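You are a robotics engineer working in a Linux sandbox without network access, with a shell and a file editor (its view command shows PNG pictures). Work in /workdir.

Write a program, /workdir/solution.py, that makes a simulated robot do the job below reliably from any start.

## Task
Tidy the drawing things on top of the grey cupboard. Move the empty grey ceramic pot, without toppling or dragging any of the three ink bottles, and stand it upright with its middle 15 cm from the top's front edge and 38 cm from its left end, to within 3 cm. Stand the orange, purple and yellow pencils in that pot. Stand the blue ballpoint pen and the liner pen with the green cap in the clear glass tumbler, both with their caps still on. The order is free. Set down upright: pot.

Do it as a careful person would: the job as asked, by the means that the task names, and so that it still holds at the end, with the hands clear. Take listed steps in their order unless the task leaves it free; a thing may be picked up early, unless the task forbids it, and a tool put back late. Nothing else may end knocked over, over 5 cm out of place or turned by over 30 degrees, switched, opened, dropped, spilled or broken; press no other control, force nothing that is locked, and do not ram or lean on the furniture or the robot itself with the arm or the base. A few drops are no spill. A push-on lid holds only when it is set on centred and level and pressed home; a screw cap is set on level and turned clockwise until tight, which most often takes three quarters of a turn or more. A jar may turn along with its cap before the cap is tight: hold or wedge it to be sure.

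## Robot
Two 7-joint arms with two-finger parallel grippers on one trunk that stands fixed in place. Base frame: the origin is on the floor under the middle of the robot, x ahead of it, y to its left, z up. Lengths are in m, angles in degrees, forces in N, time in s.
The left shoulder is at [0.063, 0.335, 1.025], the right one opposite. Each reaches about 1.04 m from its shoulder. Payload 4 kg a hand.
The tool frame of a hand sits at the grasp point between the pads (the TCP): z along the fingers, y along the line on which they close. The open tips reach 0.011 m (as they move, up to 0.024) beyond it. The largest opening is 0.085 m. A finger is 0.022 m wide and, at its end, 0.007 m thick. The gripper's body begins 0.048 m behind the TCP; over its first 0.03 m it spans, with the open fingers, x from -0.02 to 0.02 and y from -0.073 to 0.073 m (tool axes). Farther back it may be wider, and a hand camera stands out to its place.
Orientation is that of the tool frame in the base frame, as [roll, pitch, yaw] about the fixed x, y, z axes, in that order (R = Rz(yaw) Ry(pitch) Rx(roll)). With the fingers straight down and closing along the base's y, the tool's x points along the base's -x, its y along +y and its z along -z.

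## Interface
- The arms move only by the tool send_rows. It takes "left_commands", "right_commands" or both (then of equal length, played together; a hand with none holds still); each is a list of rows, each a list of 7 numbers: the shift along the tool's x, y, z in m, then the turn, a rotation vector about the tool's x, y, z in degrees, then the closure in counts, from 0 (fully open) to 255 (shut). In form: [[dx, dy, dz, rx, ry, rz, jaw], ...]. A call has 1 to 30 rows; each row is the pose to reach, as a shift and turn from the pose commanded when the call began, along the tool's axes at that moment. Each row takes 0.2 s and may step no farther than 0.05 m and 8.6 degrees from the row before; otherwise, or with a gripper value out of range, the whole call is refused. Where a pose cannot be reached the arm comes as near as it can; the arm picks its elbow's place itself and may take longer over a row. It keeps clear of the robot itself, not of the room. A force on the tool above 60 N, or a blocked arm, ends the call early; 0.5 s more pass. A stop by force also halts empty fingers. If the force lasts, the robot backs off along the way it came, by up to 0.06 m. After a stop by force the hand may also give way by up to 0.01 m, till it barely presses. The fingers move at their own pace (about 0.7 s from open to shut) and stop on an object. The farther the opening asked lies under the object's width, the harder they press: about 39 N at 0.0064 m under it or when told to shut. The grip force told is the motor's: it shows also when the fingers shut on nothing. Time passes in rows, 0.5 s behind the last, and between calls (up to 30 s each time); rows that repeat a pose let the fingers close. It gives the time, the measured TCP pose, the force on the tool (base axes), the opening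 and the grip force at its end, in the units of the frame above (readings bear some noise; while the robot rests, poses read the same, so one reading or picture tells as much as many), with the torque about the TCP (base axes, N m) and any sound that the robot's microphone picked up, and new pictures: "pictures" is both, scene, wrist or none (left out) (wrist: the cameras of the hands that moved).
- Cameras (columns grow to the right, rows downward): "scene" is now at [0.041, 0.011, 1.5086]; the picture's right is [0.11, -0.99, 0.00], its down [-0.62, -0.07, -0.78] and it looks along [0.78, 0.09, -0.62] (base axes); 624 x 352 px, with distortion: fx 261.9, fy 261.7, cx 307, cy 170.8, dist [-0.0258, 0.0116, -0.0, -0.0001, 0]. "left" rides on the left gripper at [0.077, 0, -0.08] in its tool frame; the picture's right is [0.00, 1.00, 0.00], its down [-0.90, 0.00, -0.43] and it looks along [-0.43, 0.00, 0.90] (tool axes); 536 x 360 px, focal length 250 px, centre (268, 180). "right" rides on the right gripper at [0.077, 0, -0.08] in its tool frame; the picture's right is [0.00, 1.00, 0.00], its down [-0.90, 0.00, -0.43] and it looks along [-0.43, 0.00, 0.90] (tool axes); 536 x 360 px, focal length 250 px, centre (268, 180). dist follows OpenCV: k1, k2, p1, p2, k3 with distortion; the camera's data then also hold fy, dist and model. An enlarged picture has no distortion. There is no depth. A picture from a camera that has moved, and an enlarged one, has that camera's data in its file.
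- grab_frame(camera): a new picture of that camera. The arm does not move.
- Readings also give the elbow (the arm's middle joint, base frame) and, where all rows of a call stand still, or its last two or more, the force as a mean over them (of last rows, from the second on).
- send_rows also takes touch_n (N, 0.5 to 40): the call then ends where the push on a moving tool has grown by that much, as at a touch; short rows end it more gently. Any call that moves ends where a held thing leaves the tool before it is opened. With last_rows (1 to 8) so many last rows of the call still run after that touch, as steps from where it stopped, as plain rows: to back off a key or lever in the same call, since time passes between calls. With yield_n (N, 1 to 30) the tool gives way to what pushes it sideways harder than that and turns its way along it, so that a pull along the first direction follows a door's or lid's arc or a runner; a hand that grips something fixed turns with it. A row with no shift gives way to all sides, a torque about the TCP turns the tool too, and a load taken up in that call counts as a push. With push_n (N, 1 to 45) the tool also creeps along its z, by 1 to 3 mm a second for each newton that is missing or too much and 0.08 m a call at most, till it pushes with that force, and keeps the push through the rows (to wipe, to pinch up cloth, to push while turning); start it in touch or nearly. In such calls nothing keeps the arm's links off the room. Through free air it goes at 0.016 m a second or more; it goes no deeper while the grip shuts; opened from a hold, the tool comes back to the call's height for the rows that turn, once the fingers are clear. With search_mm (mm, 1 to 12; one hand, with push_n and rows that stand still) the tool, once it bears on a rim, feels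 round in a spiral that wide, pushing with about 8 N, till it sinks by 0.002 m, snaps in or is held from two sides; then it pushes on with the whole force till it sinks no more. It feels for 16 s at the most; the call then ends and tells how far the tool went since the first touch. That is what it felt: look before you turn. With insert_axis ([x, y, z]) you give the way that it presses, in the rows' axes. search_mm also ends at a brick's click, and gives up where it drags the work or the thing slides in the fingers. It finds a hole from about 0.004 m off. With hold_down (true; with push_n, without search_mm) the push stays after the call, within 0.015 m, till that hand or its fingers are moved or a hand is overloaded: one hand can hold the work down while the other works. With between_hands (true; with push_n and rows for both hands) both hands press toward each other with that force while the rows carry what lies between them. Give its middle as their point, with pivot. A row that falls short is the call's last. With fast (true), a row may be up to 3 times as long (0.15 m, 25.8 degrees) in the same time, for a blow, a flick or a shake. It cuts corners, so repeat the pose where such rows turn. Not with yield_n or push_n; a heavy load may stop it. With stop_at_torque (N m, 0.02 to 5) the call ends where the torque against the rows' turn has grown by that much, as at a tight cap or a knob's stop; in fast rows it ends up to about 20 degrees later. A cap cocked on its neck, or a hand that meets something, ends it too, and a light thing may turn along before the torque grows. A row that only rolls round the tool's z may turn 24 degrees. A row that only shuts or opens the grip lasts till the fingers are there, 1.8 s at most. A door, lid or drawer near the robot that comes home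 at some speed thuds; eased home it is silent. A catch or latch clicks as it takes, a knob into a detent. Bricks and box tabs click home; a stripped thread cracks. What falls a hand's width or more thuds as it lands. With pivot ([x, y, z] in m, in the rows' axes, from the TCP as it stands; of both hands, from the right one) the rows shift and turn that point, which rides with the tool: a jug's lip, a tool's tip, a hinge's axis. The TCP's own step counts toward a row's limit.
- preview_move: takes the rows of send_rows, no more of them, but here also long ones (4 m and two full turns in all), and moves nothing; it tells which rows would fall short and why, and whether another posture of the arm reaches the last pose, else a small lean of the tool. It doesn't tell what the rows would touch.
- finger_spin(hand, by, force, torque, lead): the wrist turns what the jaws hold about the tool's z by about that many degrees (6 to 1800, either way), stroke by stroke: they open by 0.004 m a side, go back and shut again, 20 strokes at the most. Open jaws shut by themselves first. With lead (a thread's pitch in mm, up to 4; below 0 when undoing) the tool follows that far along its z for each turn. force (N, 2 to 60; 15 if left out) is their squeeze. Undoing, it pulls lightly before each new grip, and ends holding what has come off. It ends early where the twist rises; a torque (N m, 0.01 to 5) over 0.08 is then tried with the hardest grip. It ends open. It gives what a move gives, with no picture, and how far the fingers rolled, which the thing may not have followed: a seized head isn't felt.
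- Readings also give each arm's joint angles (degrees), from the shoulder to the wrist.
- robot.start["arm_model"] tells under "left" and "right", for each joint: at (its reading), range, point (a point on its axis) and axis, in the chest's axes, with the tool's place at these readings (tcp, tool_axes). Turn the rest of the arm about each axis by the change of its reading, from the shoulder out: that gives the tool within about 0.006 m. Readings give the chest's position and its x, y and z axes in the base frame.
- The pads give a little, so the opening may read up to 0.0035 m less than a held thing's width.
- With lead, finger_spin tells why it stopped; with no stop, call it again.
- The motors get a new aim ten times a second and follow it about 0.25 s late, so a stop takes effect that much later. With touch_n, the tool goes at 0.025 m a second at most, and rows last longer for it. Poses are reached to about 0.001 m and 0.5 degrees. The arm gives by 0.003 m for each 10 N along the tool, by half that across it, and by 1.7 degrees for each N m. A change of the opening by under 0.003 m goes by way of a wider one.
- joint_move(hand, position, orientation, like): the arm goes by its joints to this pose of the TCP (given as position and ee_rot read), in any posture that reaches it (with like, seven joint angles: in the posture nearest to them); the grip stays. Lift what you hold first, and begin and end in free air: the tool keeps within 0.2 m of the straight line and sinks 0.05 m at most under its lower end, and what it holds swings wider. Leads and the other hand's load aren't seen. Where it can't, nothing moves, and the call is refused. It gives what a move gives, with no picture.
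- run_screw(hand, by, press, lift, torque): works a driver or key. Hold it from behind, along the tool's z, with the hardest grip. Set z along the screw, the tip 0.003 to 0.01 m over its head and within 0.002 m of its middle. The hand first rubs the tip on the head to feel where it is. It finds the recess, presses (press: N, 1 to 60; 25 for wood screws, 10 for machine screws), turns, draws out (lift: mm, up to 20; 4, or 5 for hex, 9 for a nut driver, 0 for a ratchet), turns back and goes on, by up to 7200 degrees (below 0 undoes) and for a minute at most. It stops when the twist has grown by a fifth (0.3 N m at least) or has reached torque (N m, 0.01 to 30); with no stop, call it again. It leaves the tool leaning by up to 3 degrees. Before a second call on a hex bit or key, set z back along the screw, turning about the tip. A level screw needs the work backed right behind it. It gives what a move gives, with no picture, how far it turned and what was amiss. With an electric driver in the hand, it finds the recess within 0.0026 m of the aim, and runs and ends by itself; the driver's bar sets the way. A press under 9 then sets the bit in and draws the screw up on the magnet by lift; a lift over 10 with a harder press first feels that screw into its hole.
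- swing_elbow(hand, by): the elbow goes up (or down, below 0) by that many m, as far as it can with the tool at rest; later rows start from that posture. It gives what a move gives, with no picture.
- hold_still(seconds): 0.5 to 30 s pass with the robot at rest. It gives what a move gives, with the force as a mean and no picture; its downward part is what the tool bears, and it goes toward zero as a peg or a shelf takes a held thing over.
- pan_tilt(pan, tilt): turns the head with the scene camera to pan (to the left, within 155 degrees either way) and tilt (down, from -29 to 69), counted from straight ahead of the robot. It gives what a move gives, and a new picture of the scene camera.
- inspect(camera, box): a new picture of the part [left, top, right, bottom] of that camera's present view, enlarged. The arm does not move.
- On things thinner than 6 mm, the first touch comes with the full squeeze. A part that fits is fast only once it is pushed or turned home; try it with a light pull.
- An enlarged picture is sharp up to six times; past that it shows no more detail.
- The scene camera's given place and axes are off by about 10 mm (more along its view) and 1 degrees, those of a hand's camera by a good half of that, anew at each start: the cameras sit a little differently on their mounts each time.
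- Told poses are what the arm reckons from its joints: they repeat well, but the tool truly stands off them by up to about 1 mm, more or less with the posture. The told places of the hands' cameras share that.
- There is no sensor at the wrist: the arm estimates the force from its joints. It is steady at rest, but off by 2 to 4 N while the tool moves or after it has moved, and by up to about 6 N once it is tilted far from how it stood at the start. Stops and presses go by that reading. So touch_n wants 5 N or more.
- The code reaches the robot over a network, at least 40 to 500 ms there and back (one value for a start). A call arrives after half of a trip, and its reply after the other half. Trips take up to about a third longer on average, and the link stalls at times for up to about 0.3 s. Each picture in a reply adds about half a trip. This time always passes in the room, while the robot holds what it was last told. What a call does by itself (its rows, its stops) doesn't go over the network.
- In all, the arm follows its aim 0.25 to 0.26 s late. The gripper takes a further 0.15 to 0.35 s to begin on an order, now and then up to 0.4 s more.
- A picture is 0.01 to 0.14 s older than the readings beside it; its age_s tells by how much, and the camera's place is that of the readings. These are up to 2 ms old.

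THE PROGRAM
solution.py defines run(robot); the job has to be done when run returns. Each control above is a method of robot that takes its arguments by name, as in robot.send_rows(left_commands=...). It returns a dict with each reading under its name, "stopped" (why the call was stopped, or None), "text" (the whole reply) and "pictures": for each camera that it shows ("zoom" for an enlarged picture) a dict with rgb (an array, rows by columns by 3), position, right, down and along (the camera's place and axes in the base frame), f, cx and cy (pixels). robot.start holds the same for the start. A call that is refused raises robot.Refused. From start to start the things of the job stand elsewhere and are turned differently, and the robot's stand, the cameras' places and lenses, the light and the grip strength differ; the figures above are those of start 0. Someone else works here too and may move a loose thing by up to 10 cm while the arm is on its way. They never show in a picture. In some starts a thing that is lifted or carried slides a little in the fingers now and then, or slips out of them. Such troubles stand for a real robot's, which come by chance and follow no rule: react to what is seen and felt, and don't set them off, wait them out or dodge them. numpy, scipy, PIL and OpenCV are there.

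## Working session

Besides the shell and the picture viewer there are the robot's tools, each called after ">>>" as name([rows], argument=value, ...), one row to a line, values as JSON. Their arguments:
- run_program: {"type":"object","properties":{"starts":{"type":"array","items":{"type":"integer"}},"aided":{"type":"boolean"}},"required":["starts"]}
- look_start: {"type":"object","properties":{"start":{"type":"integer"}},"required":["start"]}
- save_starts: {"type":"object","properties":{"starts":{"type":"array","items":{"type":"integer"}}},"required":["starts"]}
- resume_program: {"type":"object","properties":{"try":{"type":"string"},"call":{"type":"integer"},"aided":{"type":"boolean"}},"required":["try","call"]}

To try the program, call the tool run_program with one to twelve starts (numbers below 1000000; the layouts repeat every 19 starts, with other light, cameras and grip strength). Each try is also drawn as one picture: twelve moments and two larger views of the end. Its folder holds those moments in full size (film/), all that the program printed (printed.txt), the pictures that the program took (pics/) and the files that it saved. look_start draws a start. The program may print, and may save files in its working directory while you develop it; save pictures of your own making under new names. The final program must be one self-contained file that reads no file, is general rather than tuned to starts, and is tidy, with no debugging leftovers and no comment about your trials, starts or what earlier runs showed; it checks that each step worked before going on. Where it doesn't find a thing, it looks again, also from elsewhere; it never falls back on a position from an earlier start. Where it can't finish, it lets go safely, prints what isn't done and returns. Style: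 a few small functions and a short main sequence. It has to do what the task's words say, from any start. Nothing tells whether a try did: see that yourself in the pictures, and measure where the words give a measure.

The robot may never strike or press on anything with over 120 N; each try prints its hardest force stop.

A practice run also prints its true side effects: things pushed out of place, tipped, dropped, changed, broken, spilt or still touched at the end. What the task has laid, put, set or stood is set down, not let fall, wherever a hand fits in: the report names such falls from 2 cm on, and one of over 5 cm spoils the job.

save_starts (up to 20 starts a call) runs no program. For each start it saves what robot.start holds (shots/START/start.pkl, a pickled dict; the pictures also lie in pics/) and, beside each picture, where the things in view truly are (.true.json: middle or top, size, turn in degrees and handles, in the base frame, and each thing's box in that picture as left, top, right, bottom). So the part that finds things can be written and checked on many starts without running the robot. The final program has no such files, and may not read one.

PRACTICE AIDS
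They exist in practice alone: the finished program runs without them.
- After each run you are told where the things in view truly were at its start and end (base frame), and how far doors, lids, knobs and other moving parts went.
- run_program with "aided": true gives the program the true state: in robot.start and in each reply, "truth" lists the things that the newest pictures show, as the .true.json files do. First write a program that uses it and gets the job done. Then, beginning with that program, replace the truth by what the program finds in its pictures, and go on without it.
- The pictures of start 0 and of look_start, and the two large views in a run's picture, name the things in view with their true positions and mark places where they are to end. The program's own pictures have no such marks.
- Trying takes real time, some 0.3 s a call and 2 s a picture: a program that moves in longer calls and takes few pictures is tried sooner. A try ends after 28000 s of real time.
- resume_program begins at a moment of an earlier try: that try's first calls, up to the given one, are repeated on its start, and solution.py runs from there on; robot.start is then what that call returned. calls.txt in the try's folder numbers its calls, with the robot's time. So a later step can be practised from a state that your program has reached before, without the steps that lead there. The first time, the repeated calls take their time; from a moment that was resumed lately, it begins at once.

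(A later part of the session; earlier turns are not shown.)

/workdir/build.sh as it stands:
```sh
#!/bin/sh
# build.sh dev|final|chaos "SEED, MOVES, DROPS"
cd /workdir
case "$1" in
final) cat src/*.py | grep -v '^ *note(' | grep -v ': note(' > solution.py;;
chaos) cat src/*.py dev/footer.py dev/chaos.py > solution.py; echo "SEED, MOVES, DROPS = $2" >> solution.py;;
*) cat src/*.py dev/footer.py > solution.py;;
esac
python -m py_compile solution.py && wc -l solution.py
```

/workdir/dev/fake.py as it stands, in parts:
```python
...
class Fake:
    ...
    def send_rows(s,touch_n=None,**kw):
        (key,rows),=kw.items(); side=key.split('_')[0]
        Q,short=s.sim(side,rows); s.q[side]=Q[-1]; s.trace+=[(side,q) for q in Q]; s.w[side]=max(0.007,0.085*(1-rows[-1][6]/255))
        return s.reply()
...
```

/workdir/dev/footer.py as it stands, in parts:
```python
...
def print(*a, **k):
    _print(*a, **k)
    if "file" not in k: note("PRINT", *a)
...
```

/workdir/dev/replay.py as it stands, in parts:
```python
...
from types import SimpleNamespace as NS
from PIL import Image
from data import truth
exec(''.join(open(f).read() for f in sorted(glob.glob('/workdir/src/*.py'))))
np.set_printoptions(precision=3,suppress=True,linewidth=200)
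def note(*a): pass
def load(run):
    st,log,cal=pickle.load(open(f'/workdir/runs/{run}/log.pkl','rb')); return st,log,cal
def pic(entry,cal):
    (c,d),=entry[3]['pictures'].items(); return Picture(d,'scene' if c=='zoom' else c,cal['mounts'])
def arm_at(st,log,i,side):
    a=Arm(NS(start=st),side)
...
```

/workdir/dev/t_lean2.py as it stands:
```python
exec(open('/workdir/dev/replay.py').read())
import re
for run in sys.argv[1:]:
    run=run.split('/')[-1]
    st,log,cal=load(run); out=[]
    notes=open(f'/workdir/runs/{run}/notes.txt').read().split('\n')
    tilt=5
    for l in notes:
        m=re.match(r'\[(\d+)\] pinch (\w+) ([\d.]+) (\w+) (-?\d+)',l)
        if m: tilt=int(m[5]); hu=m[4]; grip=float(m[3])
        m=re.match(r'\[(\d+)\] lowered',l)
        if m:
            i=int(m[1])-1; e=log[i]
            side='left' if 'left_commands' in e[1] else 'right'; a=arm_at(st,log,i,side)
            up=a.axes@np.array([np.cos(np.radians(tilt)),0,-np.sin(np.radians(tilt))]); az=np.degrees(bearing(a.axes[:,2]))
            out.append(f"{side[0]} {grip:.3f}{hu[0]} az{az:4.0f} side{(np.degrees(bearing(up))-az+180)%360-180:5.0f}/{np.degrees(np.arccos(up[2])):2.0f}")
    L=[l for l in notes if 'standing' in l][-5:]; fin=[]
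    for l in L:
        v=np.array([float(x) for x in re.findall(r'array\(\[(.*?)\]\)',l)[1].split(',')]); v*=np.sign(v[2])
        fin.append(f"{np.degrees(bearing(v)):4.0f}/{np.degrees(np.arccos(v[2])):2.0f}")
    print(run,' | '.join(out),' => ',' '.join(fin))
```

>>> run_program(starts=[23,26,33,39,41,28,35,42])

```text
start 23: the program ran to its end; ended at 273 s after 156 calls; force stops 0; side effects: none; picture: runs/018_start23/film.png
truly, at the start (base frame, m): pen pot middle [0.83, 0.02, 0.945], turned 180.0 degrees; art cupboard top top [0.755, 0.0, 0.9], turned -90.0 degrees; coloured pencil middle [0.727, -0.11, 0.903], turned -90.0 degrees; coloured pencil middle [0.727, -0.17, 0.903], turned -90.0 degrees; coloured pencil middle [0.721, -0.23, 0.903], turned -90.0 degrees; liner pen middle [0.714, 0.13, 0.904], turned -90.0 degrees; brush glass middle [0.946, 0.016, 0.946], turned 179.0 degrees; ballpoint pen middle [0.65, 0.283, 0.904], turned -90.0 degrees; red ink bottle middle [0.83, 0.09, 0.93], turned 180.0 degrees; blue ink bottle middle [0.83, -0.05, 0.93], turned 180.0 degrees; brown ink bottle middle [0.83, -0.11, 0.93], turned 180.0 degrees
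truly, at the end (base frame, m): pen pot middle [0.83, 0.02, 0.945], turned 180.0 degrees; art cupboard top top [0.755, 0.0, 0.9], turned -90.0 degrees; coloured pencil middle [0.727, -0.11, 0.903], turned -90.0 degrees; coloured pencil middle [0.727, -0.17, 0.903], turned -90.0 degrees; coloured pencil middle [0.721, -0.23, 0.903], turned -90.0 degrees; liner pen middle [0.919, 0.005, 0.983], turned 24.0 degrees; brush glass middle [0.946, 0.016, 0.946], turned 179.0 degrees; ballpoint pen middle [0.955, 0.026, 0.969], turned 163.0 degrees; red ink bottle middle [0.83, 0.09, 0.93], turned 180.0 degrees; blue ink bottle middle [0.83, -0.05, 0.93], turned 180.0 degrees; brown ink bottle middle [0.83, -0.11, 0.93], turned 180.0 degrees; ink bottle cap middle [0.65, -0.6, 0.937], turned -90.0 degrees; black ink bottle middle [0.65, -0.6, 0.91], turned -90.0 degrees; spray bottle trigger middle [0.83, -0.214, 1.125], turned to -0.0 degrees (shut 0.0, open 20.0); spray bottle middle [0.83, -0.25, 1.035], turned -90.0 degrees
truly, parts that move: spray bottle trigger turns from 0 (shut) to 20 (open) degrees: -0 at the start, -0 to -0 on the way, -0 at the end
Not done: pot, orange pencil, purple pencil, yellow pencil.

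start 26: the program ran to its end; ended at 166 s after 92 calls; force stops 0; side effects: none; picture: runs/018_start26/film.png
truly, at the start (base frame, m): pen pot middle [0.78, 0.02, 0.945], turned 180.0 degrees; art cupboard top top [0.705, 0.0, 0.9], turned -90.0 degrees; coloured pencil middle [0.677, -0.11, 0.903], turned -90.0 degrees; coloured pencil middle [0.677, -0.17, 0.903], turned -90.0 degrees; coloured pencil middle [0.671, -0.23, 0.903], turned -90.0 degrees; liner pen middle [0.664, 0.13, 0.904], turned -90.0 degrees; brush glass middle [0.89, 0.297, 0.946], turned 85.0 degrees; ballpoint pen middle [0.6, 0.283, 0.904], turned -90.0 degrees; red ink bottle middle [0.78, 0.09, 0.93], turned 180.0 degrees; blue ink bottle middle [0.78, -0.05, 0.93], turned 180.0 degrees; brown ink bottle middle [0.78, -0.11, 0.93], turned 180.0 degrees; pen cap middle [0.601, 0.354, 0.905], turned -90.0 degrees; spray bottle trigger middle [0.78, -0.214, 1.125], turned to -0.0 degrees (shut 0.0, open 20.0)
truly, at the end (base frame, m): pen pot middle [0.78, 0.02, 0.945], turned 180.0 degrees; art cupboard top top [0.705, 0.0, 0.9], turned -90.0 degrees; coloured pencil middle [0.677, -0.11, 0.903], turned -90.0 degrees; coloured pencil middle [0.677, -0.17, 0.903], turned -90.0 degrees; coloured pencil middle [0.671, -0.23, 0.903], turned -90.0 degrees; liner pen middle [0.874, 0.272, 0.983], turned 58.0 degrees; brush glass middle [0.89, 0.297, 0.946], turned 85.0 degrees; ballpoint pen middle [0.9, 0.306, 0.969], turned -167.0 degrees; red ink bottle middle [0.78, 0.09, 0.93], turned 180.0 degrees; blue ink bottle middle [0.78, -0.05, 0.93], turned 180.0 degrees; brown ink bottle middle [0.78, -0.11, 0.93], turned 180.0 degrees; ink bottle cap middle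 [0.6, -0.6, 0.937], turned -90.0 degrees; spray bottle trigger middle [0.78, -0.214, 1.125], turned to -0.0 degrees (shut 0.0, open 20.0); black ink bottle middle [0.6, -0.6, 0.91], turned -90.0 degrees; spray bottle middle [0.78, -0.25, 1.035], turned -90.0 degrees
truly, parts that move: spray bottle trigger turns from 0 (shut) to 20 (open) degrees: -0 at the start, -0 to -0 on the way, -0 at the end
Not done: pot, orange pencil, purple pencil, yellow pencil.

start 33: the program ran to its end; ended at 156 s after 93 calls; force stops 0; side effects: none; picture: runs/018_start33/film.png
truly, at the start (base frame, m): pen pot middle [0.83, 0.02, 0.945], turned 180.0 degrees; art cupboard top top [0.755, 0.0, 0.9], turned -90.0 degrees; coloured pencil middle [0.727, -0.11, 0.903], turned -90.0 degrees; coloured pencil middle [0.727, -0.17, 0.903], turned -90.0 degrees; coloured pencil middle [0.721, -0.23, 0.903], turned -90.0 degrees; liner pen middle [0.714, 0.13, 0.904], turned -90.0 degrees; brush glass middle [0.762, 0.244, 0.946], turned 140.0 degrees; ballpoint pen middle [0.65, 0.283, 0.904], turned -90.0 degrees; red ink bottle middle [0.83, 0.09, 0.93], turned 180.0 degrees; blue ink bottle middle [0.83, -0.05, 0.93], turned 180.0 degrees; brown ink bottle middle [0.83, -0.11, 0.93], turned 180.0 degrees
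truly, at the end (base frame, m): pen pot middle [0.83, 0.02, 0.945], turned 180.0 degrees; art cupboard top top [0.755, 0.0, 0.9], turned -90.0 degrees; coloured pencil middle [0.727, -0.11, 0.903], turned -90.0 degrees; coloured pencil middle [0.727, -0.17, 0.903], turned -90.0 degrees; coloured pencil middle [0.721, -0.23, 0.903], turned -90.0 degrees; liner pen middle [0.788, 0.256, 0.982], turned 56.0 degrees; brush glass middle [0.762, 0.244, 0.946], turned 140.0 degrees; ballpoint pen middle [0.767, 0.232, 0.969], turned 164.0 degrees; red ink bottle middle [0.83, 0.09, 0.93], turned 180.0 degrees; blue ink bottle middle [0.83, -0.05, 0.93], turned 180.0 degrees; brown ink bottle middle [0.83, -0.11, 0.93], turned 180.0 degrees; ink bottle cap middle [0.65, -0.6, 0.937], turned -90.0 degrees; black ink bottle middle [0.65, -0.6, 0.91], turned -90.0 degrees; spray bottle trigger middle [0.83, -0.214, 1.125], turned to -0.0 degrees (shut 0.0, open 20.0); pen cap middle [0.786, 0.19, 1.025], turned 164.0 degrees; spray bottle middle [0.83, -0.25, 1.035], turned -90.0 degrees
truly, parts that move: spray bottle trigger turns from 0 (shut) to 20 (open) degrees: -0 at the start, -0 to -0 on the way, -0 at the end
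Not done: pot, orange pencil, purple pencil, yellow pencil.

start 39: the program ran to its end; ended at 170 s after 93 calls; force stops 0; side effects: none; picture: runs/018_start39/film.png
truly, at the start (base frame, m): pen pot middle [0.83, 0.07, 0.945], turned 180.0 degrees; art cupboard top top [0.755, 0.05, 0.9], turned -90.0 degrees; coloured pencil middle [0.727, -0.06, 0.903], turned -90.0 degrees; coloured pencil middle [0.727, -0.12, 0.903], turned -90.0 degrees; coloured pencil middle [0.721, -0.18, 0.903], turned -90.0 degrees; liner pen middle [0.714, 0.18, 0.904], turned -90.0 degrees; brush glass middle [0.772, 0.3, 0.946], turned -153.0 degrees; ballpoint pen middle [0.65, 0.333, 0.904], turned -90.0 degrees; red ink bottle middle [0.83, 0.14, 0.93], turned 180.0 degrees; blue ink bottle middle [0.83, 0.0, 0.93], turned 180.0 degrees; brown ink bottle middle [0.83, -0.06, 0.93], turned 180.0 degrees
truly, at the end (base frame, m): pen pot middle [0.83, 0.07, 0.945], turned 180.0 degrees; art cupboard top top [0.755, 0.05, 0.9], turned -90.0 degrees; coloured pencil middle [0.727, -0.06, 0.903], turned -90.0 degrees; coloured pencil middle [0.727, -0.12, 0.903], turned -90.0 degrees; coloured pencil middle [0.721, -0.18, 0.903], turned -90.0 degrees; liner pen middle [0.798, 0.313, 0.982], turned 59.0 degrees; brush glass middle [0.772, 0.3, 0.946], turned -153.0 degrees; ballpoint pen middle [0.778, 0.288, 0.969], turned 170.0 degrees; red ink bottle middle [0.83, 0.14, 0.93], turned 180.0 degrees; blue ink bottle middle [0.83, 0.0, 0.93], turned 180.0 degrees; brown ink bottle middle [0.83, -0.06, 0.93], turned 180.0 degrees; ink bottle cap middle [0.65, -0.55, 0.937], turned -90.0 degrees; black ink bottle middle [0.65, -0.55, 0.91],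 turned -90.0 degrees; pen cap middle [0.802, 0.25, 1.025], turned 170.0 degrees; spray bottle trigger middle [0.83, -0.164, 1.125], turned to -0.0 degrees (shut 0.0, open 20.0); spray bottle middle [0.83, -0.2, 1.035], turned -90.0 degrees
truly, parts that move: spray bottle trigger turns from 0 (shut) to 20 (open) degrees: -0 at the start, -0 to -0 on the way, -0 at the end
Not done: pot, orange pencil, purple pencil, yellow pencil.

start 41: the program ran to its end; ended at 169 s after 93 calls; force stops 0; side effects: none; picture: runs/018_start41/film.png
truly, at the start (base frame, m): pen pot middle [0.78, 0.02, 0.945], turned -180.0 degrees; art cupboard top top [0.705, 0.0, 0.9], turned -90.0 degrees; coloured pencil middle [0.677, -0.11, 0.903], turned -90.0 degrees; coloured pencil middle [0.677, -0.17, 0.903], turned -90.0 degrees; coloured pencil middle [0.672, -0.23, 0.903], turned -90.0 degrees; liner pen middle [0.664, 0.13, 0.904], turned -90.0 degrees; brush glass middle [0.891, 0.073, 0.946], turned -54.0 degrees; ballpoint pen middle [0.6, 0.283, 0.904], turned -90.0 degrees; red ink bottle middle [0.78, 0.09, 0.93], turned 180.0 degrees; blue ink bottle middle [0.78, -0.05, 0.93], turned 180.0 degrees; brown ink bottle middle [0.78, -0.11, 0.93], turned 180.0 degrees; pen cap middle [0.601, 0.355, 0.905], turned -90.0 degrees; spray bottle trigger middle [0.78, -0.213, 1.125], turned to -0.0 degrees (shut 0.0, open 20.0)
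truly, at the end (base frame, m): pen pot middle [0.78, 0.02, 0.945], turned -180.0 degrees; art cupboard top top [0.705, 0.0, 0.9], turned -90.0 degrees; coloured pencil middle [0.677, -0.11, 0.903], turned -90.0 degrees; coloured pencil middle [0.677, -0.17, 0.903], turned -90.0 degrees; coloured pencil middle [0.672, -0.23, 0.903], turned -90.0 degrees; liner pen middle [0.869, 0.055, 0.983], turned 17.0 degrees; brush glass middle [0.891, 0.073, 0.946], turned -54.0 degrees; ballpoint pen middle [0.913, 0.093, 0.982], turned 170.0 degrees; red ink bottle middle [0.78, 0.09, 0.93], turned 180.0 degrees; blue ink bottle middle [0.78, -0.05, 0.93], turned 180.0 degrees; brown ink bottle middle [0.78, -0.11, 0.93], turned 180.0 degrees; ink bottle cap middle [0.6, -0.6, 0.937], turned -90.0 degrees; spray bottle trigger middle [0.78, -0.213, 1.125], turned to -0.0 degrees (shut 0.0, open 20.0); black ink bottle middle [0.6, -0.6, 0.91], turned -90.0 degrees; spray bottle middle [0.78, -0.25, 1.035], turned -90.0 degrees
truly, parts that move: spray bottle trigger turns from 0 (shut) to 20 (open) degrees: -0 at the start, -0 to -0 on the way, -0 at the end
Not done: pot, orange pencil, purple pencil, yellow pencil.

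start 28: the program ran to its end; ended at 200 s after 95 calls; force stops 0; side effects: none; picture: runs/018_start28/film.png
truly, at the start (base frame, m): pen pot middle [0.78, 0.07, 0.945], turned 180.0 degrees; art cupboard top top [0.705, 0.05, 0.9], turned -90.0 degrees; coloured pencil middle [0.677, -0.06, 0.903], turned -90.0 degrees; coloured pencil middle [0.677, -0.12, 0.903], turned -90.0 degrees; coloured pencil middle [0.671, -0.18, 0.903], turned -90.0 degrees; liner pen middle [0.664, 0.18, 0.904], turned -90.0 degrees; brush glass middle [0.786, 0.258, 0.946], turned -22.0 degrees; ballpoint pen middle [0.6, 0.333, 0.904], turned -90.0 degrees; red ink bottle middle [0.78, 0.14, 0.93], turned 180.0 degrees; blue ink bottle middle [0.78, 0.0, 0.93], turned 180.0 degrees; brown ink bottle middle [0.78, -0.06, 0.93], turned 180.0 degrees; pen cap middle [0.601, 0.404, 0.905], turned -90.0 degrees; spray bottle trigger middle [0.78, -0.164, 1.125], turned to -0.0 degrees (shut 0.0, open 20.0); pen cap middle [0.717, 0.18, 0.904], turned -90.0 degrees
truly, at the end (base frame, m): pen pot middle [0.78, 0.07, 0.945], turned 180.0 degrees; art cupboard top top [0.705, 0.05, 0.9], turned -90.0 degrees; coloured pencil middle [0.677, -0.06, 0.903], turned -90.0 degrees; coloured pencil middle [0.677, -0.12, 0.903], turned -90.0 degrees; coloured pencil middle [0.671, -0.18, 0.903], turned -90.0 degrees; liner pen middle [0.784, 0.277, 0.973], turned 34.0 degrees; brush glass middle [0.786, 0.258, 0.946], turned -22.0 degrees; ballpoint pen middle [0.767, 0.257, 0.973], turned 174.0 degrees; red ink bottle middle [0.78, 0.14, 0.93], turned 180.0 degrees; blue ink bottle middle [0.78, 0.0, 0.93], turned 180.0 degrees; brown ink bottle middle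 [0.78, -0.06, 0.93], turned 180.0 degrees; ink bottle cap middle [0.6, -0.55, 0.937], turned -90.0 degrees; pen cap middle [0.727, 0.255, 1.032], turned 174.0 degrees; black ink bottle middle [0.6, -0.55, 0.91], turned -90.0 degrees; spray bottle trigger middle [0.78, -0.164, 1.125], turned to -0.0 degrees (shut 0.0, open 20.0); spray bottle middle [0.78, -0.2, 1.035], turned -90.0 degrees
truly, parts that move: spray bottle trigger turns from 0 (shut) to 20 (open) degrees: -0 at the start, -0 to -0 on the way, -0 at the end
Not done: pot, orange pencil, purple pencil, yellow pencil.

start 35: the program ran to its end; ended at 172 s after 93 calls; force stops 0; side effects: none; picture: runs/018_start35/film.png
truly, at the start (base frame, m): pen pot middle [0.78, -0.03, 0.945], turned 180.0 degrees; art cupboard top top [0.705, -0.05, 0.9], turned -90.0 degrees; coloured pencil middle [0.677, -0.16, 0.903], turned -90.0 degrees; coloured pencil middle [0.677, -0.22, 0.903], turned -90.0 degrees; coloured pencil middle [0.671, -0.28, 0.903], turned -90.0 degrees; liner pen middle [0.664, 0.08, 0.904], turned -90.0 degrees; brush glass middle [0.805, 0.227, 0.946], turned 23.0 degrees; ballpoint pen middle [0.6, 0.233, 0.904], turned -90.0 degrees; red ink bottle middle [0.78, 0.04, 0.93], turned 180.0 degrees; blue ink bottle middle [0.78, -0.1, 0.93], turned 180.0 degrees; brown ink bottle middle [0.78, -0.16, 0.93], turned 180.0 degrees; pen cap middle [0.601, 0.304, 0.905], turned -90.0 degrees
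truly, at the end (base frame, m): pen pot middle [0.78, -0.03, 0.945], turned 180.0 degrees; art cupboard top top [0.705, -0.05, 0.9], turned -90.0 degrees; coloured pencil middle [0.677, -0.16, 0.903], turned -90.0 degrees; coloured pencil middle [0.677, -0.22, 0.903], turned -90.0 degrees; coloured pencil middle [0.671, -0.28, 0.903], turned -90.0 degrees; liner pen middle [0.832, 0.237, 0.982], turned 53.0 degrees; brush glass middle [0.805, 0.227, 0.946], turned 23.0 degrees; ballpoint pen middle [0.81, 0.214, 0.969], turned 165.0 degrees; red ink bottle middle [0.78, 0.04, 0.93], turned 180.0 degrees; blue ink bottle middle [0.78, -0.1, 0.93], turned 180.0 degrees; brown ink bottle middle [0.78, -0.16, 0.93], turned 180.0 degrees; spray bottle trigger middle [0.78, -0.264, 1.125], turned to -0.0 degrees (shut 0.0, open 20.0); ink bottle cap middle [0.6, -0.65, 0.937], turned -90.0 degrees; spray bottle middle [0.78, -0.3, 1.035], turned -90.0 degrees; black ink bottle middle [0.6, -0.65, 0.91], turned -90.0 degrees; pen cap middle [0.83, 0.174, 1.025], turned 165.0 degrees
truly, parts that move: spray bottle trigger turns from 0 (shut) to 20 (open) degrees: -0 at the start, -0 to -0 on the way, -0 at the end
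Not done: pot, orange pencil, purple pencil, yellow pencil.

start 42: the program ran to its end; ended at 264 s after 145 calls; force stops 0; side effects: none; picture: runs/018_start42/film.png
truly, at the start (base frame, m): pen pot middle [0.83, 0.02, 0.945], turned 180.0 degrees; art cupboard top top [0.755, 0.0, 0.9], turned -90.0 degrees; coloured pencil middle [0.727, -0.11, 0.903], turned -90.0 degrees; coloured pencil middle [0.727, -0.17, 0.903], turned -90.0 degrees; coloured pencil middle [0.721, -0.23, 0.903], turned -90.0 degrees; liner pen middle [0.714, 0.13, 0.904], turned -90.0 degrees; brush glass middle [0.946, 0.016, 0.946], turned 179.0 degrees; ballpoint pen middle [0.65, 0.283, 0.904], turned -90.0 degrees; red ink bottle middle [0.83, 0.09, 0.93], turned 180.0 degrees; blue ink bottle middle [0.83, -0.05, 0.93], turned 180.0 degrees; brown ink bottle middle [0.83, -0.11, 0.93], turned 180.0 degrees
truly, at the end (base frame, m): pen pot middle [0.83, 0.02, 0.945], turned 180.0 degrees; art cupboard top top [0.755, 0.0, 0.9], turned -90.0 degrees; coloured pencil middle [0.727, -0.11, 0.903], turned -90.0 degrees; coloured pencil middle [0.727, -0.17, 0.903], turned -90.0 degrees; coloured pencil middle [0.721, -0.23, 0.903], turned -90.0 degrees; liner pen middle [0.919, 0.005, 0.982], turned -7.0 degrees; brush glass middle [0.946, 0.016, 0.946], turned 179.0 degrees; ballpoint pen middle [0.686, 0.124, 0.905], turned -45.0 degrees; red ink bottle middle [0.83, 0.09, 0.93], turned 180.0 degrees; blue ink bottle middle [0.83, -0.05, 0.93], turned 180.0 degrees; brown ink bottle middle [0.83, -0.11, 0.93], turned 180.0 degrees; ink bottle cap middle [0.65, -0.6, 0.937], turned -90.0 degrees; black ink bottle middle [0.65, -0.6, 0.91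], turned -90.0 degrees; spray bottle trigger middle [0.83, -0.214, 1.125], turned to -0.0 degrees (shut 0.0, open 20.0); pen cap middle [0.636, 0.175, 0.905], turned -45.0 degrees; spray bottle middle [0.83, -0.25, 1.035], turned -90.0 degrees
truly, parts that move: spray bottle trigger turns from 0 (shut) to 20 (open) degrees: -0 at the start, -0 to -0 on the way, -0 at the end
Setback: no hand can get to the glass tumbler
Not done: pot, ballpoint pen, orange pencil, purple pencil, yellow pencil.
```

```bash
cd /workdir && python dev/t_lean2.py runs/018_*; grep -n -i "PREVIEW\|PRINT\|held\|lowered\|pinch " runs/018_start42/notes.txt | cut -c1-260 | head -60
```

```text
018_start23 l 0.018T az -65 side  -93/11 | l 0.053T az -23 side   60/12  =>  -155/11 -155/12   54/38 -155/11   51/39
018_start26 l 0.018T az -32 side  -98/12 | l 0.053T az -20 side   65/11  =>  -128/13 -132/12   35/39
018_start28 l 0.018T az -36 side   54/12 | l 0.053T az  -2 side  -59/11  =>   131/35  135/35  164/33
018_start33 l 0.018T az -36 side   62/11 | l 0.053T az -33 side  -34/12  =>    24/15   23/15  -64/38
018_start35 l 0.018T az -38 side   62/11 | l 0.053T az -35 side  -30/12  =>    21/15   23/14  -64/39
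018_start39 l 0.018T az -33 side   62/11 | l 0.053T az -30 side  -30/12  =>    27/16   29/15  -57/39
018_start41 l 0.018T az -46 side -100/12 | l 0.053T az -19 side   63/11  =>  -141/13 -140/13   43/17
018_start42 l 0.018T az -64 side  -89/12  =>  -154/12 -154/12 -154/13 -153/13
24:[35] pinch left 0.018 True 5
37:[49] held 0.447 [-0.003 -0.    -0.001] [0.001 0.    0.012]
43:[55] lowered [ 0.     0.    -0.002]
85:[97] pinch left 0.053 True 5
98:[110] PRINT Setback: no hand can get to the glass tumbler
134:[145] PRINT Not done: pot, ballpoint pen, orange pencil, purple pencil, yellow pencil.
```

```bash
cd /workdir && sed -n '/pinch left 0.018/,$p' runs/018_start28/notes.txt | grep -v "lying\|PREVIEW" | cut -c1-200 | head -70
```

```text
[35] pinch left 0.018 True 5
[36] close 0.883 [-0.  0.  0.] [1.    0.004 0.   ]
[37]    in_hand/pick_up/go left 7 t 85.1 [0.6153, 0.178, 0.9571] [0.0, -0.2, 1.2] 0.028 [22.3, 36.6, 11.8, 71.8, -6.5, 67.3, 168.6] [0.295, 0.24, 1.362] 
[38] close 0.866 [-0.001  0.     0.   ] [1.    0.001 0.   ]
[39]    in_hand/pick_up/go left 4 t 87.5 [0.6157, 0.1792, 0.9335] [-0.6, -1.9, 1.7] 0.028 [20.3, 37.7, 7.9, 74.0, -3.6, 63.8, 167.1] [0.304, 0.2451, 1.3569] 
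[40]    in_hand/pick_up/feel_down left 20 t 91.6 [0.6154, 0.1788, 0.9241] [0.0, -0.8, 2.1] 0.028 [20.2, 38.2, 7.6, 75.0, -3.5, 62.3, 167.0] [0.3069, 0.2449, 1.3549] ["stopped in row 16 (left hand): th
[41]    in_hand/pick_up/set_fingers left 1 t 93.2 [0.6155, 0.1784, 0.9246] [-0.2, -1.5, 2.6] 0.01 [20.2, 38.2, 7.6, 74.9, -3.6, 62.3, 167.0] [0.306, 0.2451, 1.3549] 
[42]    __enter__/in_hand/go left 6 t 95.4 [0.6077, 0.1789, 0.964] [-0.2, -0.8, 0.8] 0.01 [20.2, 35.2, 7.2, 72.8, -2.7, 67.4, 166.4] [0.2901, 0.251, 1.3679] 
[46]    insert/start_best/sweep left 10 t 99.5 [0.671, 0.2138, 1.0828] [-0.2, -0.3, 1.2] 0.009 [12.9, 24.5, 13.3, 75.8, -23.1, 56.3, 135.9] [0.233, 0.2959, 1.4069] 
[47]    insert/start_best/sweep left 10 t 102.5 [0.7368, 0.251, 1.1439] [-1.5, 0.4, 0.4] 0.009 [-0.7, 23.5, 10.7, 83.5, -61.5, 44.4, 119.1] [0.229, 0.337, 1.4101] 
[48]    insert/start_best/sweep left 10 t 105.5 [0.7967, 0.2837, 1.1419] [-1.6, -1.3, 1.6] 0.009 [-14.9, 35.2, 0.3, 87.6, -103.4, 51.7, 113.4] [0.2931, 0.398, 1.369] 
[50] refind glass tumbler [0.783 0.257 0.992] 0.461
[50] held 0.477 [-0.001 -0.    -0.006] [ 0.004 -0.     0.037]
[52]    insert/start_best/sweep left 1 t 108.5 [0.8026, 0.2817, 1.1416] [-1.2, 0.0, -0.2] 0.009 [-14.0, 35.4, 1.1, 84.7, -99.1, 50.5, 108.5] [0.2951, 0.394, 1.3679] 
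[53]    put_in_place/insert/feel_down left 20 t 113.3 [0.8026, 0.2811, 1.0487] [-2.5, 0.9, 0.1] 0.009 [-14.7, 43.0, -0.1, 90.4, -109.0, 53.1, 125.0] [0.336, 0.408, 1.333] 
[54]    put_in_place/insert/feel_down left 1 t 114.4 [0.8026, 0.2823, 1.0435] [-1.4, 0.1, 0.3] 0.009 [-14.8, 43.5, -0.1, 90.5, -109.4, 53.4, 125.7] [0.339, 0.409, 1.33] 
[55]    put_in_place/insert/feel_down left 19 t 118.1 [0.8026, 0.2822, 1.0313] [-0.5, 0.8, 2.3] 0.009 [-14.9, 44.8, -0.2, 91.0, -110.7, 54.2, 128.0] [0.3451, 0.4122, 1.3232] ["stopped in row 14 (left 
[55] lowered [ 0.     0.001 -0.   ]
[56]    put_in_place/insert/set_fingers left 1 t 119.5 [0.8027, 0.2817, 1.03] [-1.6, 0.1, -0.3] 0.022 [-14.7, 44.7, -0.1, 91.0, -110.7, 53.9, 128.3] [0.3451, 0.4108, 1.3241] 
[57]    put_in_place/insert/go left 6 t 121.6 [0.7635, 0.3105, 1.0424] [-0.5, -0.4, -1.0] 0.022 [-18.6, 40.8, 0.9, 97.1, -108.4, 58.0, 129.3] [0.3189, 0.4232, 1.343] 
[59]    travel/start_best/sweep left 10 t 125.8 [0.5561, 0.3976, 1.1674] [-0.4, -0.3, 1.4] 0.022 [-32.4, 10.2, 11.0, 109.0, -76.7, 70.5, 112.1] [0.1212, 0.375, 1.4392] 
[60]    travel/start_best/sweep left 3 t 127.3 [0.4993, 0.4195, 1.1998] [-1.0, -0.2, 1.8] 0.022 [-36.7, 4.1, 14.6, 107.2, -68.5, 78.1, 107.9] [0.0819, 0.3532, 1.444] 
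[61]    joint_move 130.3 [-11.4, 4.5, 42.0, 107.6, -69.7, 80.8, 108.8] None
[64] liner pen standing 0.497 (array([0.757, 0.299, 1.023]), array([ 0.382, -0.433, -0.816]))
[64] dict_values([(array([0.779, 0.07 , 0.991]), 0.5103912949562073), (array([0.783, 0.257, 0.992]), 0.5009469389915466)]) dict_values([[array([ 0.78 , -0.059]), array([0.779, 0.139]), array([0.78, 0.
[66]    reach_for_stick/start_best/sweep left 10 t 139.2 [0.5436, 0.3986, 1.118] [-1.2, -1.1, 1.4] 0.028 [2.8, 11.9, 39.7, 94.1, -46.4, 71.4, 28.8] [0.151, 0.3321, 1.436] 
[67]    reach_for_stick/start_best/sweep left 10 t 142.1 [0.5881, 0.3789, 1.0366] [0.3, -0.4, 0.8] 0.028 [17.2, 33.4, 50.8, 73.2, -35.3, 84.3, -43.7] [0.288, 0.2678, 1.3731] 
[68]    reach_for_stick/start_best/sweep left 3 t 143.5 [0.5982, 0.3715, 1.0162] [0.1, 0.2, 0.9] 0.028 [18.3, 39.5, 53.0, 67.5, -35.4, 89.1, -59.5] [0.3211, 0.252, 1.3459] 
[68] pinch left 0.053 True 5
[69] close 0.822 [ 0.001 -0.002  0.   ] [-0.005 -1.     0.   ]
[70]    in_hand/pick_up/go left 7 t 146.4 [0.5995, 0.3723, 0.9557] [0.8, 0.5, 1.7] 0.028 [19.4, 42.9, 52.7, 74.1, -37.6, 81.4, -57.3] [0.3361, 0.241, 1.3291] 
[71] close 0.844 [-0.     0.001  0.   ] [ 0.003 -1.     0.   ]
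[72]    in_hand/pick_up/go left 4 t 148.8 [0.5994, 0.3719, 0.9338] [0.7, -1.0, 1.7] 0.028 [19.4, 44.0, 51.9, 76.4, -38.4, 78.4, -56.3] [0.342, 0.239, 1.324] 
[73]    in_hand/pick_up/feel_down left 20 t 153.0 [0.5997, 0.3719, 0.9242] [-0.2, -0.4, 1.6] 0.028 [19.3, 44.6, 51.4, 77.3, -38.8, 77.1, -55.9] [0.345, 0.2379, 1.321] ["stopped in row 16 (left hand): 
[74]    in_hand/pick_up/set_fingers left 1 t 155.0 [0.5998, 0.3722, 0.9248] [-0.4, -0.7, 4.4] 0.008 [18.9, 44.5, 51.2, 77.2, -39.0, 77.4, -55.7] [0.3451, 0.2401, 1.3211] 
[75]    __enter__/in_hand/go left 6 t 157.1 [0.5999, 0.3805, 0.9644] [-0.8, -0.5, 0.4] 0.008 [17.7, 42.3, 51.8, 72.9, -37.0, 82.5, -57.2] [0.3361, 0.25, 1.332] 
[77]    insert/start_best/sweep left 10 t 161.0 [0.6781, 0.3123, 1.07] [-0.7, 1.0, 0.0] 0.008 [29.1, 22.7, 43.8, 90.3, -37.8, 42.3, -15.2] [0.2088, 0.2548, 1.4108] 
[78]    insert/start_best/sweep left 10 t 163.8 [0.7582, 0.245, 1.136] [-2.3, 0.3, -0.5] 0.008 [2.3, 22.0, -10.1, 102.9, -32.0, -18.2, 29.6] [0.2172, 0.329, 1.4149] 
[79]    insert/start_best/sweep left 3 t 165.3 [0.7775, 0.2282, 1.1325] [-2.0, 0.5, -0.9] 0.008 [4.9, 27.3, -10.3, 104.7, -23.5, -33.5, 32.5] [0.2521, 0.319, 1.399] 
[81] refind glass tumbler [0.783 0.257 0.992] 0.432
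[81] held 0.204 [ 0.002  0.    -0.001] [0.001 0.    0.007]
[83]    insert/start_best/sweep left 1 t 168.4 [0.7774, 0.2282, 1.1322] [-1.8, -0.4, 0.4] 0.008 [5.3, 27.3, -10.1, 104.7, -24.5, -33.8, 32.5] [0.2521, 0.3178, 1.3991] 
[84]    put_in_place/insert/feel_down left 20 t 173.3 [0.7764, 0.2287, 1.0392] [-2.5, 0.3, 0.2] 0.008 [4.6, 37.5, -11.3, 109.9, -17.6, -48.4, 26.1] [0.3149, 0.3149, 1.3589] 
[85]    put_in_place/insert/feel_down left 1 t 174.4 [0.778, 0.2286, 1.0338] [-2.2, -1.3, -0.3] 0.008 [4.6, 38.3, -11.3, 109.8, -17.3, -49.0, 25.8] [0.319, 0.315, 1.356] 
[86]    put_in_place/insert/feel_down left 19 t 177.8 [0.7778, 0.2284, 1.0243] [-1.9, -0.4, 1.6] 0.008 [4.8, 39.6, -11.1, 110.2, -16.8, -50.9, 25.3] [0.327, 0.3129, 1.3499] ["stopped in row 12 (left h
[86] lowered [0.    0.    0.002]
[87]    put_in_place/insert/set_fingers left 1 t 179.2 [0.7778, 0.2284, 1.024] [-1.7, -0.2, 0.3] 0.022 [4.8, 39.6, -11.1, 110.2, -16.8, -50.9, 25.3] [0.327, 0.3129, 1.3499] 
[88]    put_in_place/insert/go left 6 t 181.3 [0.7289, 0.2292, 1.0334] [-0.8, -1.2, -0.2] 0.022 [5.6, 35.0, -11.6, 119.0, -17.7, -55.2, 24.2] [0.2988, 0.3118, 1.3699] 
[90]    travel/start_best/sweep left 10 t 185.2 [0.5588, 0.3707, 1.1572] [-1.7, 0.0, -0.6] 0.022 [-59.2, 5.0, -26.3, 118.3, 96.1, -51.3, -61.4] [0.072, 0.3619, 1.4439] 
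[91]    travel/start_best/sweep left 4 t 186.8 [0.4998, 0.4207, 1.2004] [-0.8, -0.9, -1.1] 0.022 [-67.2, 5.4, -18.4, 106.1, 113.0, -75.3, -72.8] [0.069, 0.3669, 1.4441] 
[92]    joint_move 198.2 [-14.0, 4.3, 39.3, 107.8, -69.6, 80.4, 108.9] None
[95] liner pen standing 0.404 (array([0.758, 0.301, 1.023]), array([ 0.406, -0.411, -0.816]))
[95] ballpoint pen standing 0.501 (array([0.715, 0.258, 1.049]), array([ 0.524, -0.154, -0.838]))
[95] dict_values([(array([0.779, 0.07 , 0.991]), 0.5144385099411011), (array([0.783, 0.257, 0.992]), 0.45872604846954346)]) dict_values([[array([ 0.78 , -0.059]), array([0.78 , 0.139]), array([0.78, 0
[95] PRINT Not done: pot, orange pencil, purple pencil, yellow pencil.
```

```bash
cd /workdir && grep -n "lowered\|pinch " runs/016_start41/notes.txt | cut -c1-200; awk '/pinch left 0.053/{f=1} f' runs/016_start41/notes.txt | grep -A8 lowered | head -24 | cut -c1-230; head -3 runs/016_start41/calls.txt | cut -c1-200; wc -l runs/016_start41/calls.txt; python - <<'E'
import pickle
st,log,cal=pickle.load(open('/workdir/runs/016_start41/log.pkl','rb')); print(len(log))
E
```

```text
24:[35] pinch right 0.03 True 5
45:[57] pinch right 0.03 True 5
65:[78] pinch left 0.053 True 5
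113:[125] pinch left 0.018 True 5
134:[147] lowered [ 0.    -0.001 -0.002]
150:[160] pinch left 0.053 True 5
167:[178] lowered [-0.001 -0.    -0.001]
260:[268] pinch right 0.03 True -5
304:[309] pinch right 0.03 True 5
365:[368] pinch right 0.03 True 5
460:[458] pinch right 0.03 True -5
504:[499] pinch right 0.03 True 5
521:[517] lowered [-0.     0.001 -0.003]
565:[557] pinch right 0.03 True 5
582:[575] lowered [ 0.001 -0.    -0.002]
669:[648] pinch right 0.03 True -5
756:[720] pinch right 0.03 True -5
804:[761] pinch right 0.03 True -5
820:[778] lowered [-0.001  0.001 -0.003]
[147] lowered [ 0.    -0.001 -0.002]
[148]    insert/set_fingers/follow left 1 t 269.8 [0.8852, 0.0532, 1.0272] [1.0, -1.7, -0.8] 0.022 [3.0, 56.1, -5.6, 64.7, -102.6, 38.0, 128.7] [0.409, 0.317, 1.2599] 
[149]    insert/go/follow left 6 t 271.5 [0.8509, 0.0878, 1.0401] [0.7, -2.9, -0.3] 0.022 [-0.7, 50.7, -6.2, 74.4, -105.1, 41.2, 134.1] [0.3849, 0.3391, 1.2918] 
[151]    start_best/sweep/follow left 10 t 274.3 [0.6768, 0.2542, 1.1211] [3.1, -1.4, -1.8] 0.022 [-17.2, 22.7, -1.1, 104.2, -92.4, 52.3, 124.6] [0.213, 0.3829, 1.4129] 
[152]    start_best/sweep/follow left 10 t 276.9 [0.5, 0.4178, 1.2001] [1.3, -3.1, -2.8] 0.022 [-37.2, 3.8, 13.5, 107.3, -68.4, 77.5, 107.8] [0.08, 0.3521, 1.445] 
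[153]    start_best/sweep/follow left 1 t 277.6 [0.5002, 0.4201, 1.1999] [0.9, -3.3, -3.3] 0.022 [-37.5, 4.3, 13.7, 107.0, -68.6, 78.2, 107.9] [0.083, 0.3549, 1.4439] 
[154]    joint_move 279.7 [-13.4, 4.6, 40.2, 107.7, -69.8, 80.8, 109.0] None
[157] liner pen lying 0.1 (array([1.052, 0.048, 0.908]), array([-0.996,  0.087,  0.   ]))
[157] liner pen standing 0.397 (array([0.9  , 0.029, 1.045]), array([-0.039,  0.234, -0.971]))
--
[178] lowered [-0.001 -0.    -0.001]
[179]    insert/set_fingers/follow left 1 t 321.3 [0.8516, 0.0652, 1.0215] [1.3, -1.3, -1.5] 0.022 [0.9, 55.5, -6.6, 77.1, -121.1, 48.2, 155.3] [0.4061, 0.33, 1.2641] 
[180]    insert/go/follow left 6 t 323.1 [0.8166, 0.101, 1.0272] [1.0, -2.4, -2.1] 0.022 [-2.4, 51.1, -5.9, 86.0, -121.1, 52.6, 158.3] [0.387, 0.3492, 1.289] 
[182]    start_best/sweep/follow left 10 t 326.1 [0.6442, 0.2751, 1.1213] [0.5, -2.3, -3.4] 0.022 [-20.0, 20.5, 1.3, 111.2, -96.5, 57.9, 133.7] [0.1971, 0.3848, 1.419] 
[183]    start_best/sweep/follow left 9 t 328.4 [0.5007, 0.4206, 1.1992] [-0.6, -2.9, 0.0] 0.022 [-36.9, 4.8, 14.5, 106.8, -68.8, 78.7, 108.3] [0.086, 0.3559, 1.4441] 
[184]    joint_move 330.5 [-11.8, 4.6, 41.9, 107.5, -69.7, 81.1, 109.1] None
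[187] liner pen lying 0.101 (array([1.053, 0.048, 0.908]), array([-0.996,  0.087,  0.   ]))
[187] liner pen standing 0.411 (array([0.901, 0.029, 1.045]), array([-0.055,  0.236, -0.97 ]))
[187] ballpoint pen lying 0.158 (array([ 0.795, -0.035,  0.908]), array([ 0.187, -0.982,  0.   ]))
--
[517] lowered [-0.     0.001 -0.003]
[518]    insert/set_fingers/follow right 1 t 990.6 [0.6287, 0.0049, 1.0316] [1.3, 2.3, -3.2] 0.022 [16.2, 33.4, 2.5, 115.3, -131.9, 53.3, 155.4] [0.2841, -0.2701, 1.3761] 
[519]    insert/go/follow right 6 t 992.4 [0.5987, -0.0334, 1.0443] [1.9, 3.4, -3.5] 0.022 [12.6, 28.8, 3.8, 121.8, -127.8, 56.8, 155.0] [0.259, -0.2909, 1.393] 
[521]    start_best/sweep/follow right 10 t 995.9 [0.5405, -0.2624, 1.1365] [0.8, 0.9, -4.1] 0.022 [-10.0, 6.5, 17.3, 122.6, -87.1, 62.6, 123.6] [0.1078, -0.344, 1.443] 
1 1.2 s pan_tilt
2 1.4 s preview_move
3 3.8 s send_rows
876 runs/016_start41/calls.txt
876
```

```bash
cd /workdir && sed -n 174,186p runs/016_start41/calls.txt; python - <<'E'
import pickle
st,log,cal=pickle.load(open('/workdir/runs/016_start41/log.pkl','rb'))
calls=[(e[0],e[1]) for e in log[178:184]]
for c in calls: print(c[0],{k:(len(v) if isinstance(v,list) else v) for k,v in c[1].items()})
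open('/workdir/solution.py','w').write('CALLS='+repr(calls)+'''
from PIL import Image
def run(robot):
    for i,(name,kw) in enumerate(CALLS):
        if name=="send_rows":
            r=robot.send_rows(**kw,pictures="wrist"); print(i,r["time"],r["left_position"])
            Image.fromarray(r["pictures"]["left"]["rgb"]).save(f"w{i}.png")
        else: getattr(robot,name)(**kw)
    Image.fromarray(robot.grab_frame(camera="right")["pictures"]["right"]["rgb"]).save("w9.png")
''')
E
```

```text
174 309.9 s preview_move
175 310.8 s send_rows
176 315.4 s send_rows
177 316.1 s send_rows
178 320.1 s send_rows
179 321.3 s send_rows
180 323.1 s send_rows
181 323.4 s preview_move
182 326.1 s send_rows
183 328.4 s send_rows
184 330.5 s joint_move
185 330.5 s grab_frame
186 330.7 s grab_frame
send_rows {'left_commands': 1}
send_rows {'left_commands': 6}
preview_move {'left_commands': 9}
send_rows {'left_commands': 10}
send_rows {'left_commands': 9}
joint_move {'hand': 'left', 'like': 7, 'position': 3, 'orientation': 3}
```

>>> resume_program(try="016_start41", call=178)

```text
start 41: the program ran to its end; ended at 331 s after 7 calls; force stops 0; side effects: none; picture: runs/019_start41/film.png
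truly, at the start (base frame, m): pen pot middle [0.78, 0.02, 0.945], turned -180.0 degrees; art cupboard top top [0.705, 0.0, 0.9], turned -90.0 degrees; coloured pencil middle [0.677, -0.11, 0.903], turned -90.0 degrees; coloured pencil middle [0.677, -0.17, 0.903], turned -90.0 degrees; coloured pencil middle [0.672, -0.23, 0.903], turned -90.0 degrees; liner pen middle [0.664, 0.13, 0.904], turned -90.0 degrees; brush glass middle [0.891, 0.073, 0.946], turned -54.0 degrees; ballpoint pen middle [0.6, 0.283, 0.904], turned -90.0 degrees; red ink bottle middle [0.78, 0.09, 0.93], turned 180.0 degrees; blue ink bottle middle [0.78, -0.05, 0.93], turned 180.0 degrees; brown ink bottle middle [0.78, -0.11, 0.93], turned 180.0 degrees; pen cap middle [0.601, 0.355, 0.905], turned -90.0 degrees; spray bottle trigger middle [0.78, -0.213, 1.125], turned to -0.0 degrees (shut 0.0, open 20.0)
truly, at the end (base frame, m): pen pot middle [0.683, 0.01, 0.945], turned 179.0 degrees; art cupboard top top [0.705, 0.0, 0.9], turned -90.0 degrees; coloured pencil middle [0.722, -0.144, 0.904], turned -129.0 degrees; coloured pencil middle [0.588, -0.206, 0.903], turned -77.0 degrees; coloured pencil middle [0.672, -0.23, 0.903], turned -90.0 degrees; liner pen middle [0.898, 0.044, 0.982], turned 17.0 degrees; brush glass middle [0.891, 0.073, 0.946], turned -54.0 degrees; ballpoint pen middle [0.87, 0.053, 0.982], turned 133.0 degrees; red ink bottle middle [0.78, 0.09, 0.93], turned 180.0 degrees; blue ink bottle middle [0.78, -0.05, 0.93], turned 180.0 degrees; brown ink bottle middle [0.78, -0.11, 0.93], turned 180.0 degrees; ink bottle cap middle [0.6, -0.6, 0.937], turned -90.0 degrees; spray bottle trigger middle [0.78, -0.213, 1.125], turned to -0.0 degrees (shut 0.0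, open 20.0); black ink bottle middle [0.6, -0.6, 0.91], turned -90.0 degrees; spray bottle middle [0.78, -0.25, 1.035], turned -90.0 degrees
truly, parts that move: spray bottle trigger turns from 0 (shut) to 20 (open) degrees: -0 at the start, -0 to -0 on the way, -0 at the end
0 321.3 [0.8514, 0.0652, 1.0213]
1 323.2 [0.8164, 0.1004, 1.0274]
3 326.2 [0.6447, 0.2756, 1.1212]
4 328.7 [0.5002, 0.4207, 1.1989]
```

```bash
cd /workdir && ./build.sh final; grep -n "ballpoint pen standing\|PRINT" runs/016_start41/notes.txt | cut -c1-170
```

```text
938 solution.py
101:[115] PRINT Setback: the pot has been moved
176:[187] ballpoint pen standing 0.013 (array([0.823, 0.089, 1.034]), array([ 0.512, -0.445, -0.735]))
202:[215] ballpoint pen standing 0.194 (array([0.868, 0.096, 0.914]), array([-0.145, -0.046,  0.988]))
226:[236] ballpoint pen standing 0.01 (array([0.845, 0.128, 1.025]), array([ 0.599, -0.425, -0.679]))
252:[264] ballpoint pen standing 0.396 (array([0.839, 0.121, 1.006]), array([ 0.797, -0.215, -0.564]))
263:[270] PRINT Setback: the right hand was stopped on its way
270:[277] ballpoint pen standing 0.153 (array([ 0.93 , -0.015,  0.914]), array([-0.464,  0.667,  0.583]))
296:[305] ballpoint pen standing 0.378 (array([0.809, 0.116, 1.027]), array([ 0.654, -0.294, -0.697]))
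323:[328] PRINT Setback: forced
331:[336] ballpoint pen standing 0.078 (array([0.996, 0.107, 0.914]), array([-0.852, -0.082,  0.517]))
357:[364] ballpoint pen standing 0.169 (array([0.869, 0.095, 0.914]), array([-0.154, -0.031,  0.988]))
383:[387] PRINT Setback: forced
390:[394] ballpoint pen standing 0.012 (array([0.873, 0.051, 0.914]), array([-0.274,  0.194,  0.942]))
416:[422] ballpoint pen standing 0.178 (array([0.869, 0.095, 0.914]), array([-0.154, -0.037,  0.987]))
421:[422] PRINT Setback: the ballpoint pen or its holder is not to be seen
425:[425] ballpoint pen standing 0.083 (array([0.997, 0.106, 0.914]), array([-0.852, -0.079,  0.518]))
451:[453] ballpoint pen standing 0.17 (array([0.847, 0.108, 0.914]), array([ 0.49 , -0.38 ,  0.784]))
463:[460] PRINT Setback: the right hand was stopped on its way
470:[467] ballpoint pen standing 0.016 (array([0.85 , 0.131, 1.022]), array([ 0.563, -0.492, -0.664]))
496:[495] ballpoint pen standing 0.163 (array([0.867, 0.097, 0.914]), array([-0.099, -0.074,  0.992]))
529:[525] ballpoint pen standing 0.013 (array([0.839, 0.123, 1.039]), array([ 0.566, -0.3  , -0.768]))
556:[553] ballpoint pen standing 0.171 (array([0.869, 0.095, 0.914]), array([-0.16 , -0.034,  0.986]))
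591:[584] ballpoint pen standing 0.078 (array([0.997, 0.108, 0.914]), array([-0.853, -0.078,  0.517]))
619:[612] ballpoint pen standing 0.174 (array([0.863, 0.098, 0.914]), array([-0.006, -0.121,  0.993]))
626:[612] PRINT Setback: the ballpoint pen or its holder is not to be seen
630:[615] ballpoint pen standing 0.011 (array([0.847, 0.13 , 1.031]), array([ 0.441, -0.536, -0.72 ]))
658:[643] ballpoint pen standing 0.169 (array([0.867, 0.096, 0.914]), array([-0.102, -0.062,  0.993]))
672:[650] PRINT Setback: the right hand was stopped on its way
679:[657] ballpoint pen standing 0.078 (array([0.996, 0.11 , 0.914]), array([-0.851, -0.086,  0.519]))
707:[685] ballpoint pen standing 0.172 (array([0.869, 0.095, 0.914]), array([-0.136, -0.043,  0.99 ]))
714:[685] PRINT Setback: the ballpoint pen or its holder is not to be seen
718:[688] ballpoint pen standing 0.014 (array([0.942, 0.056, 0.914]), array([-0.696,  0.298,  0.653]))
746:[716] ballpoint pen standing 0.166 (array([0.869, 0.095, 0.914]), array([-0.148, -0.04 ,  0.988]))
759:[722] PRINT Setback: the right hand was stopped on its way
766:[729] ballpoint pen standing 0.011 (array([0.884, 0.034, 0.914]), array([-0.298,  0.416,  0.859]))
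794:[757] ballpoint pen standing 0.373 (array([0.81 , 0.115, 1.027]), array([ 0.657, -0.297, -0.693]))
828:[786] ballpoint pen standing 0.014 (array([0.938, 0.081, 0.914]), array([-0.735, -0.092,  0.672]))
857:[814] ballpoint pen standing 0.177 (array([0.869, 0.095, 0.914]), array([-0.16 , -0.037,  0.986]))
865:[814] PRINT Setback: the ballpoint pen or its holder is not to be seen
869:[817] ballpoint pen standing 0.039 (array([ 0.904, -0.018,  0.914]), array([-0.345,  0.722,  0.6  ]))
898:[845] ballpoint pen standing 0.174 (array([0.87 , 0.094, 0.914]), array([-0.163, -0.034,  0.986]))
906:[845] PRINT Setback: the ballpoint pen or its holder is not to be seen
910:[848] ballpoint pen standing 0.151 (array([ 0.929, -0.014,  0.914]), array([-0.463,  0.667,  0.583]))
939:[876] ballpoint pen standing 0.401 (array([0.839, 0.121, 1.006]), array([ 0.796, -0.22 , -0.564]))
947:[876] PRINT All done.
```

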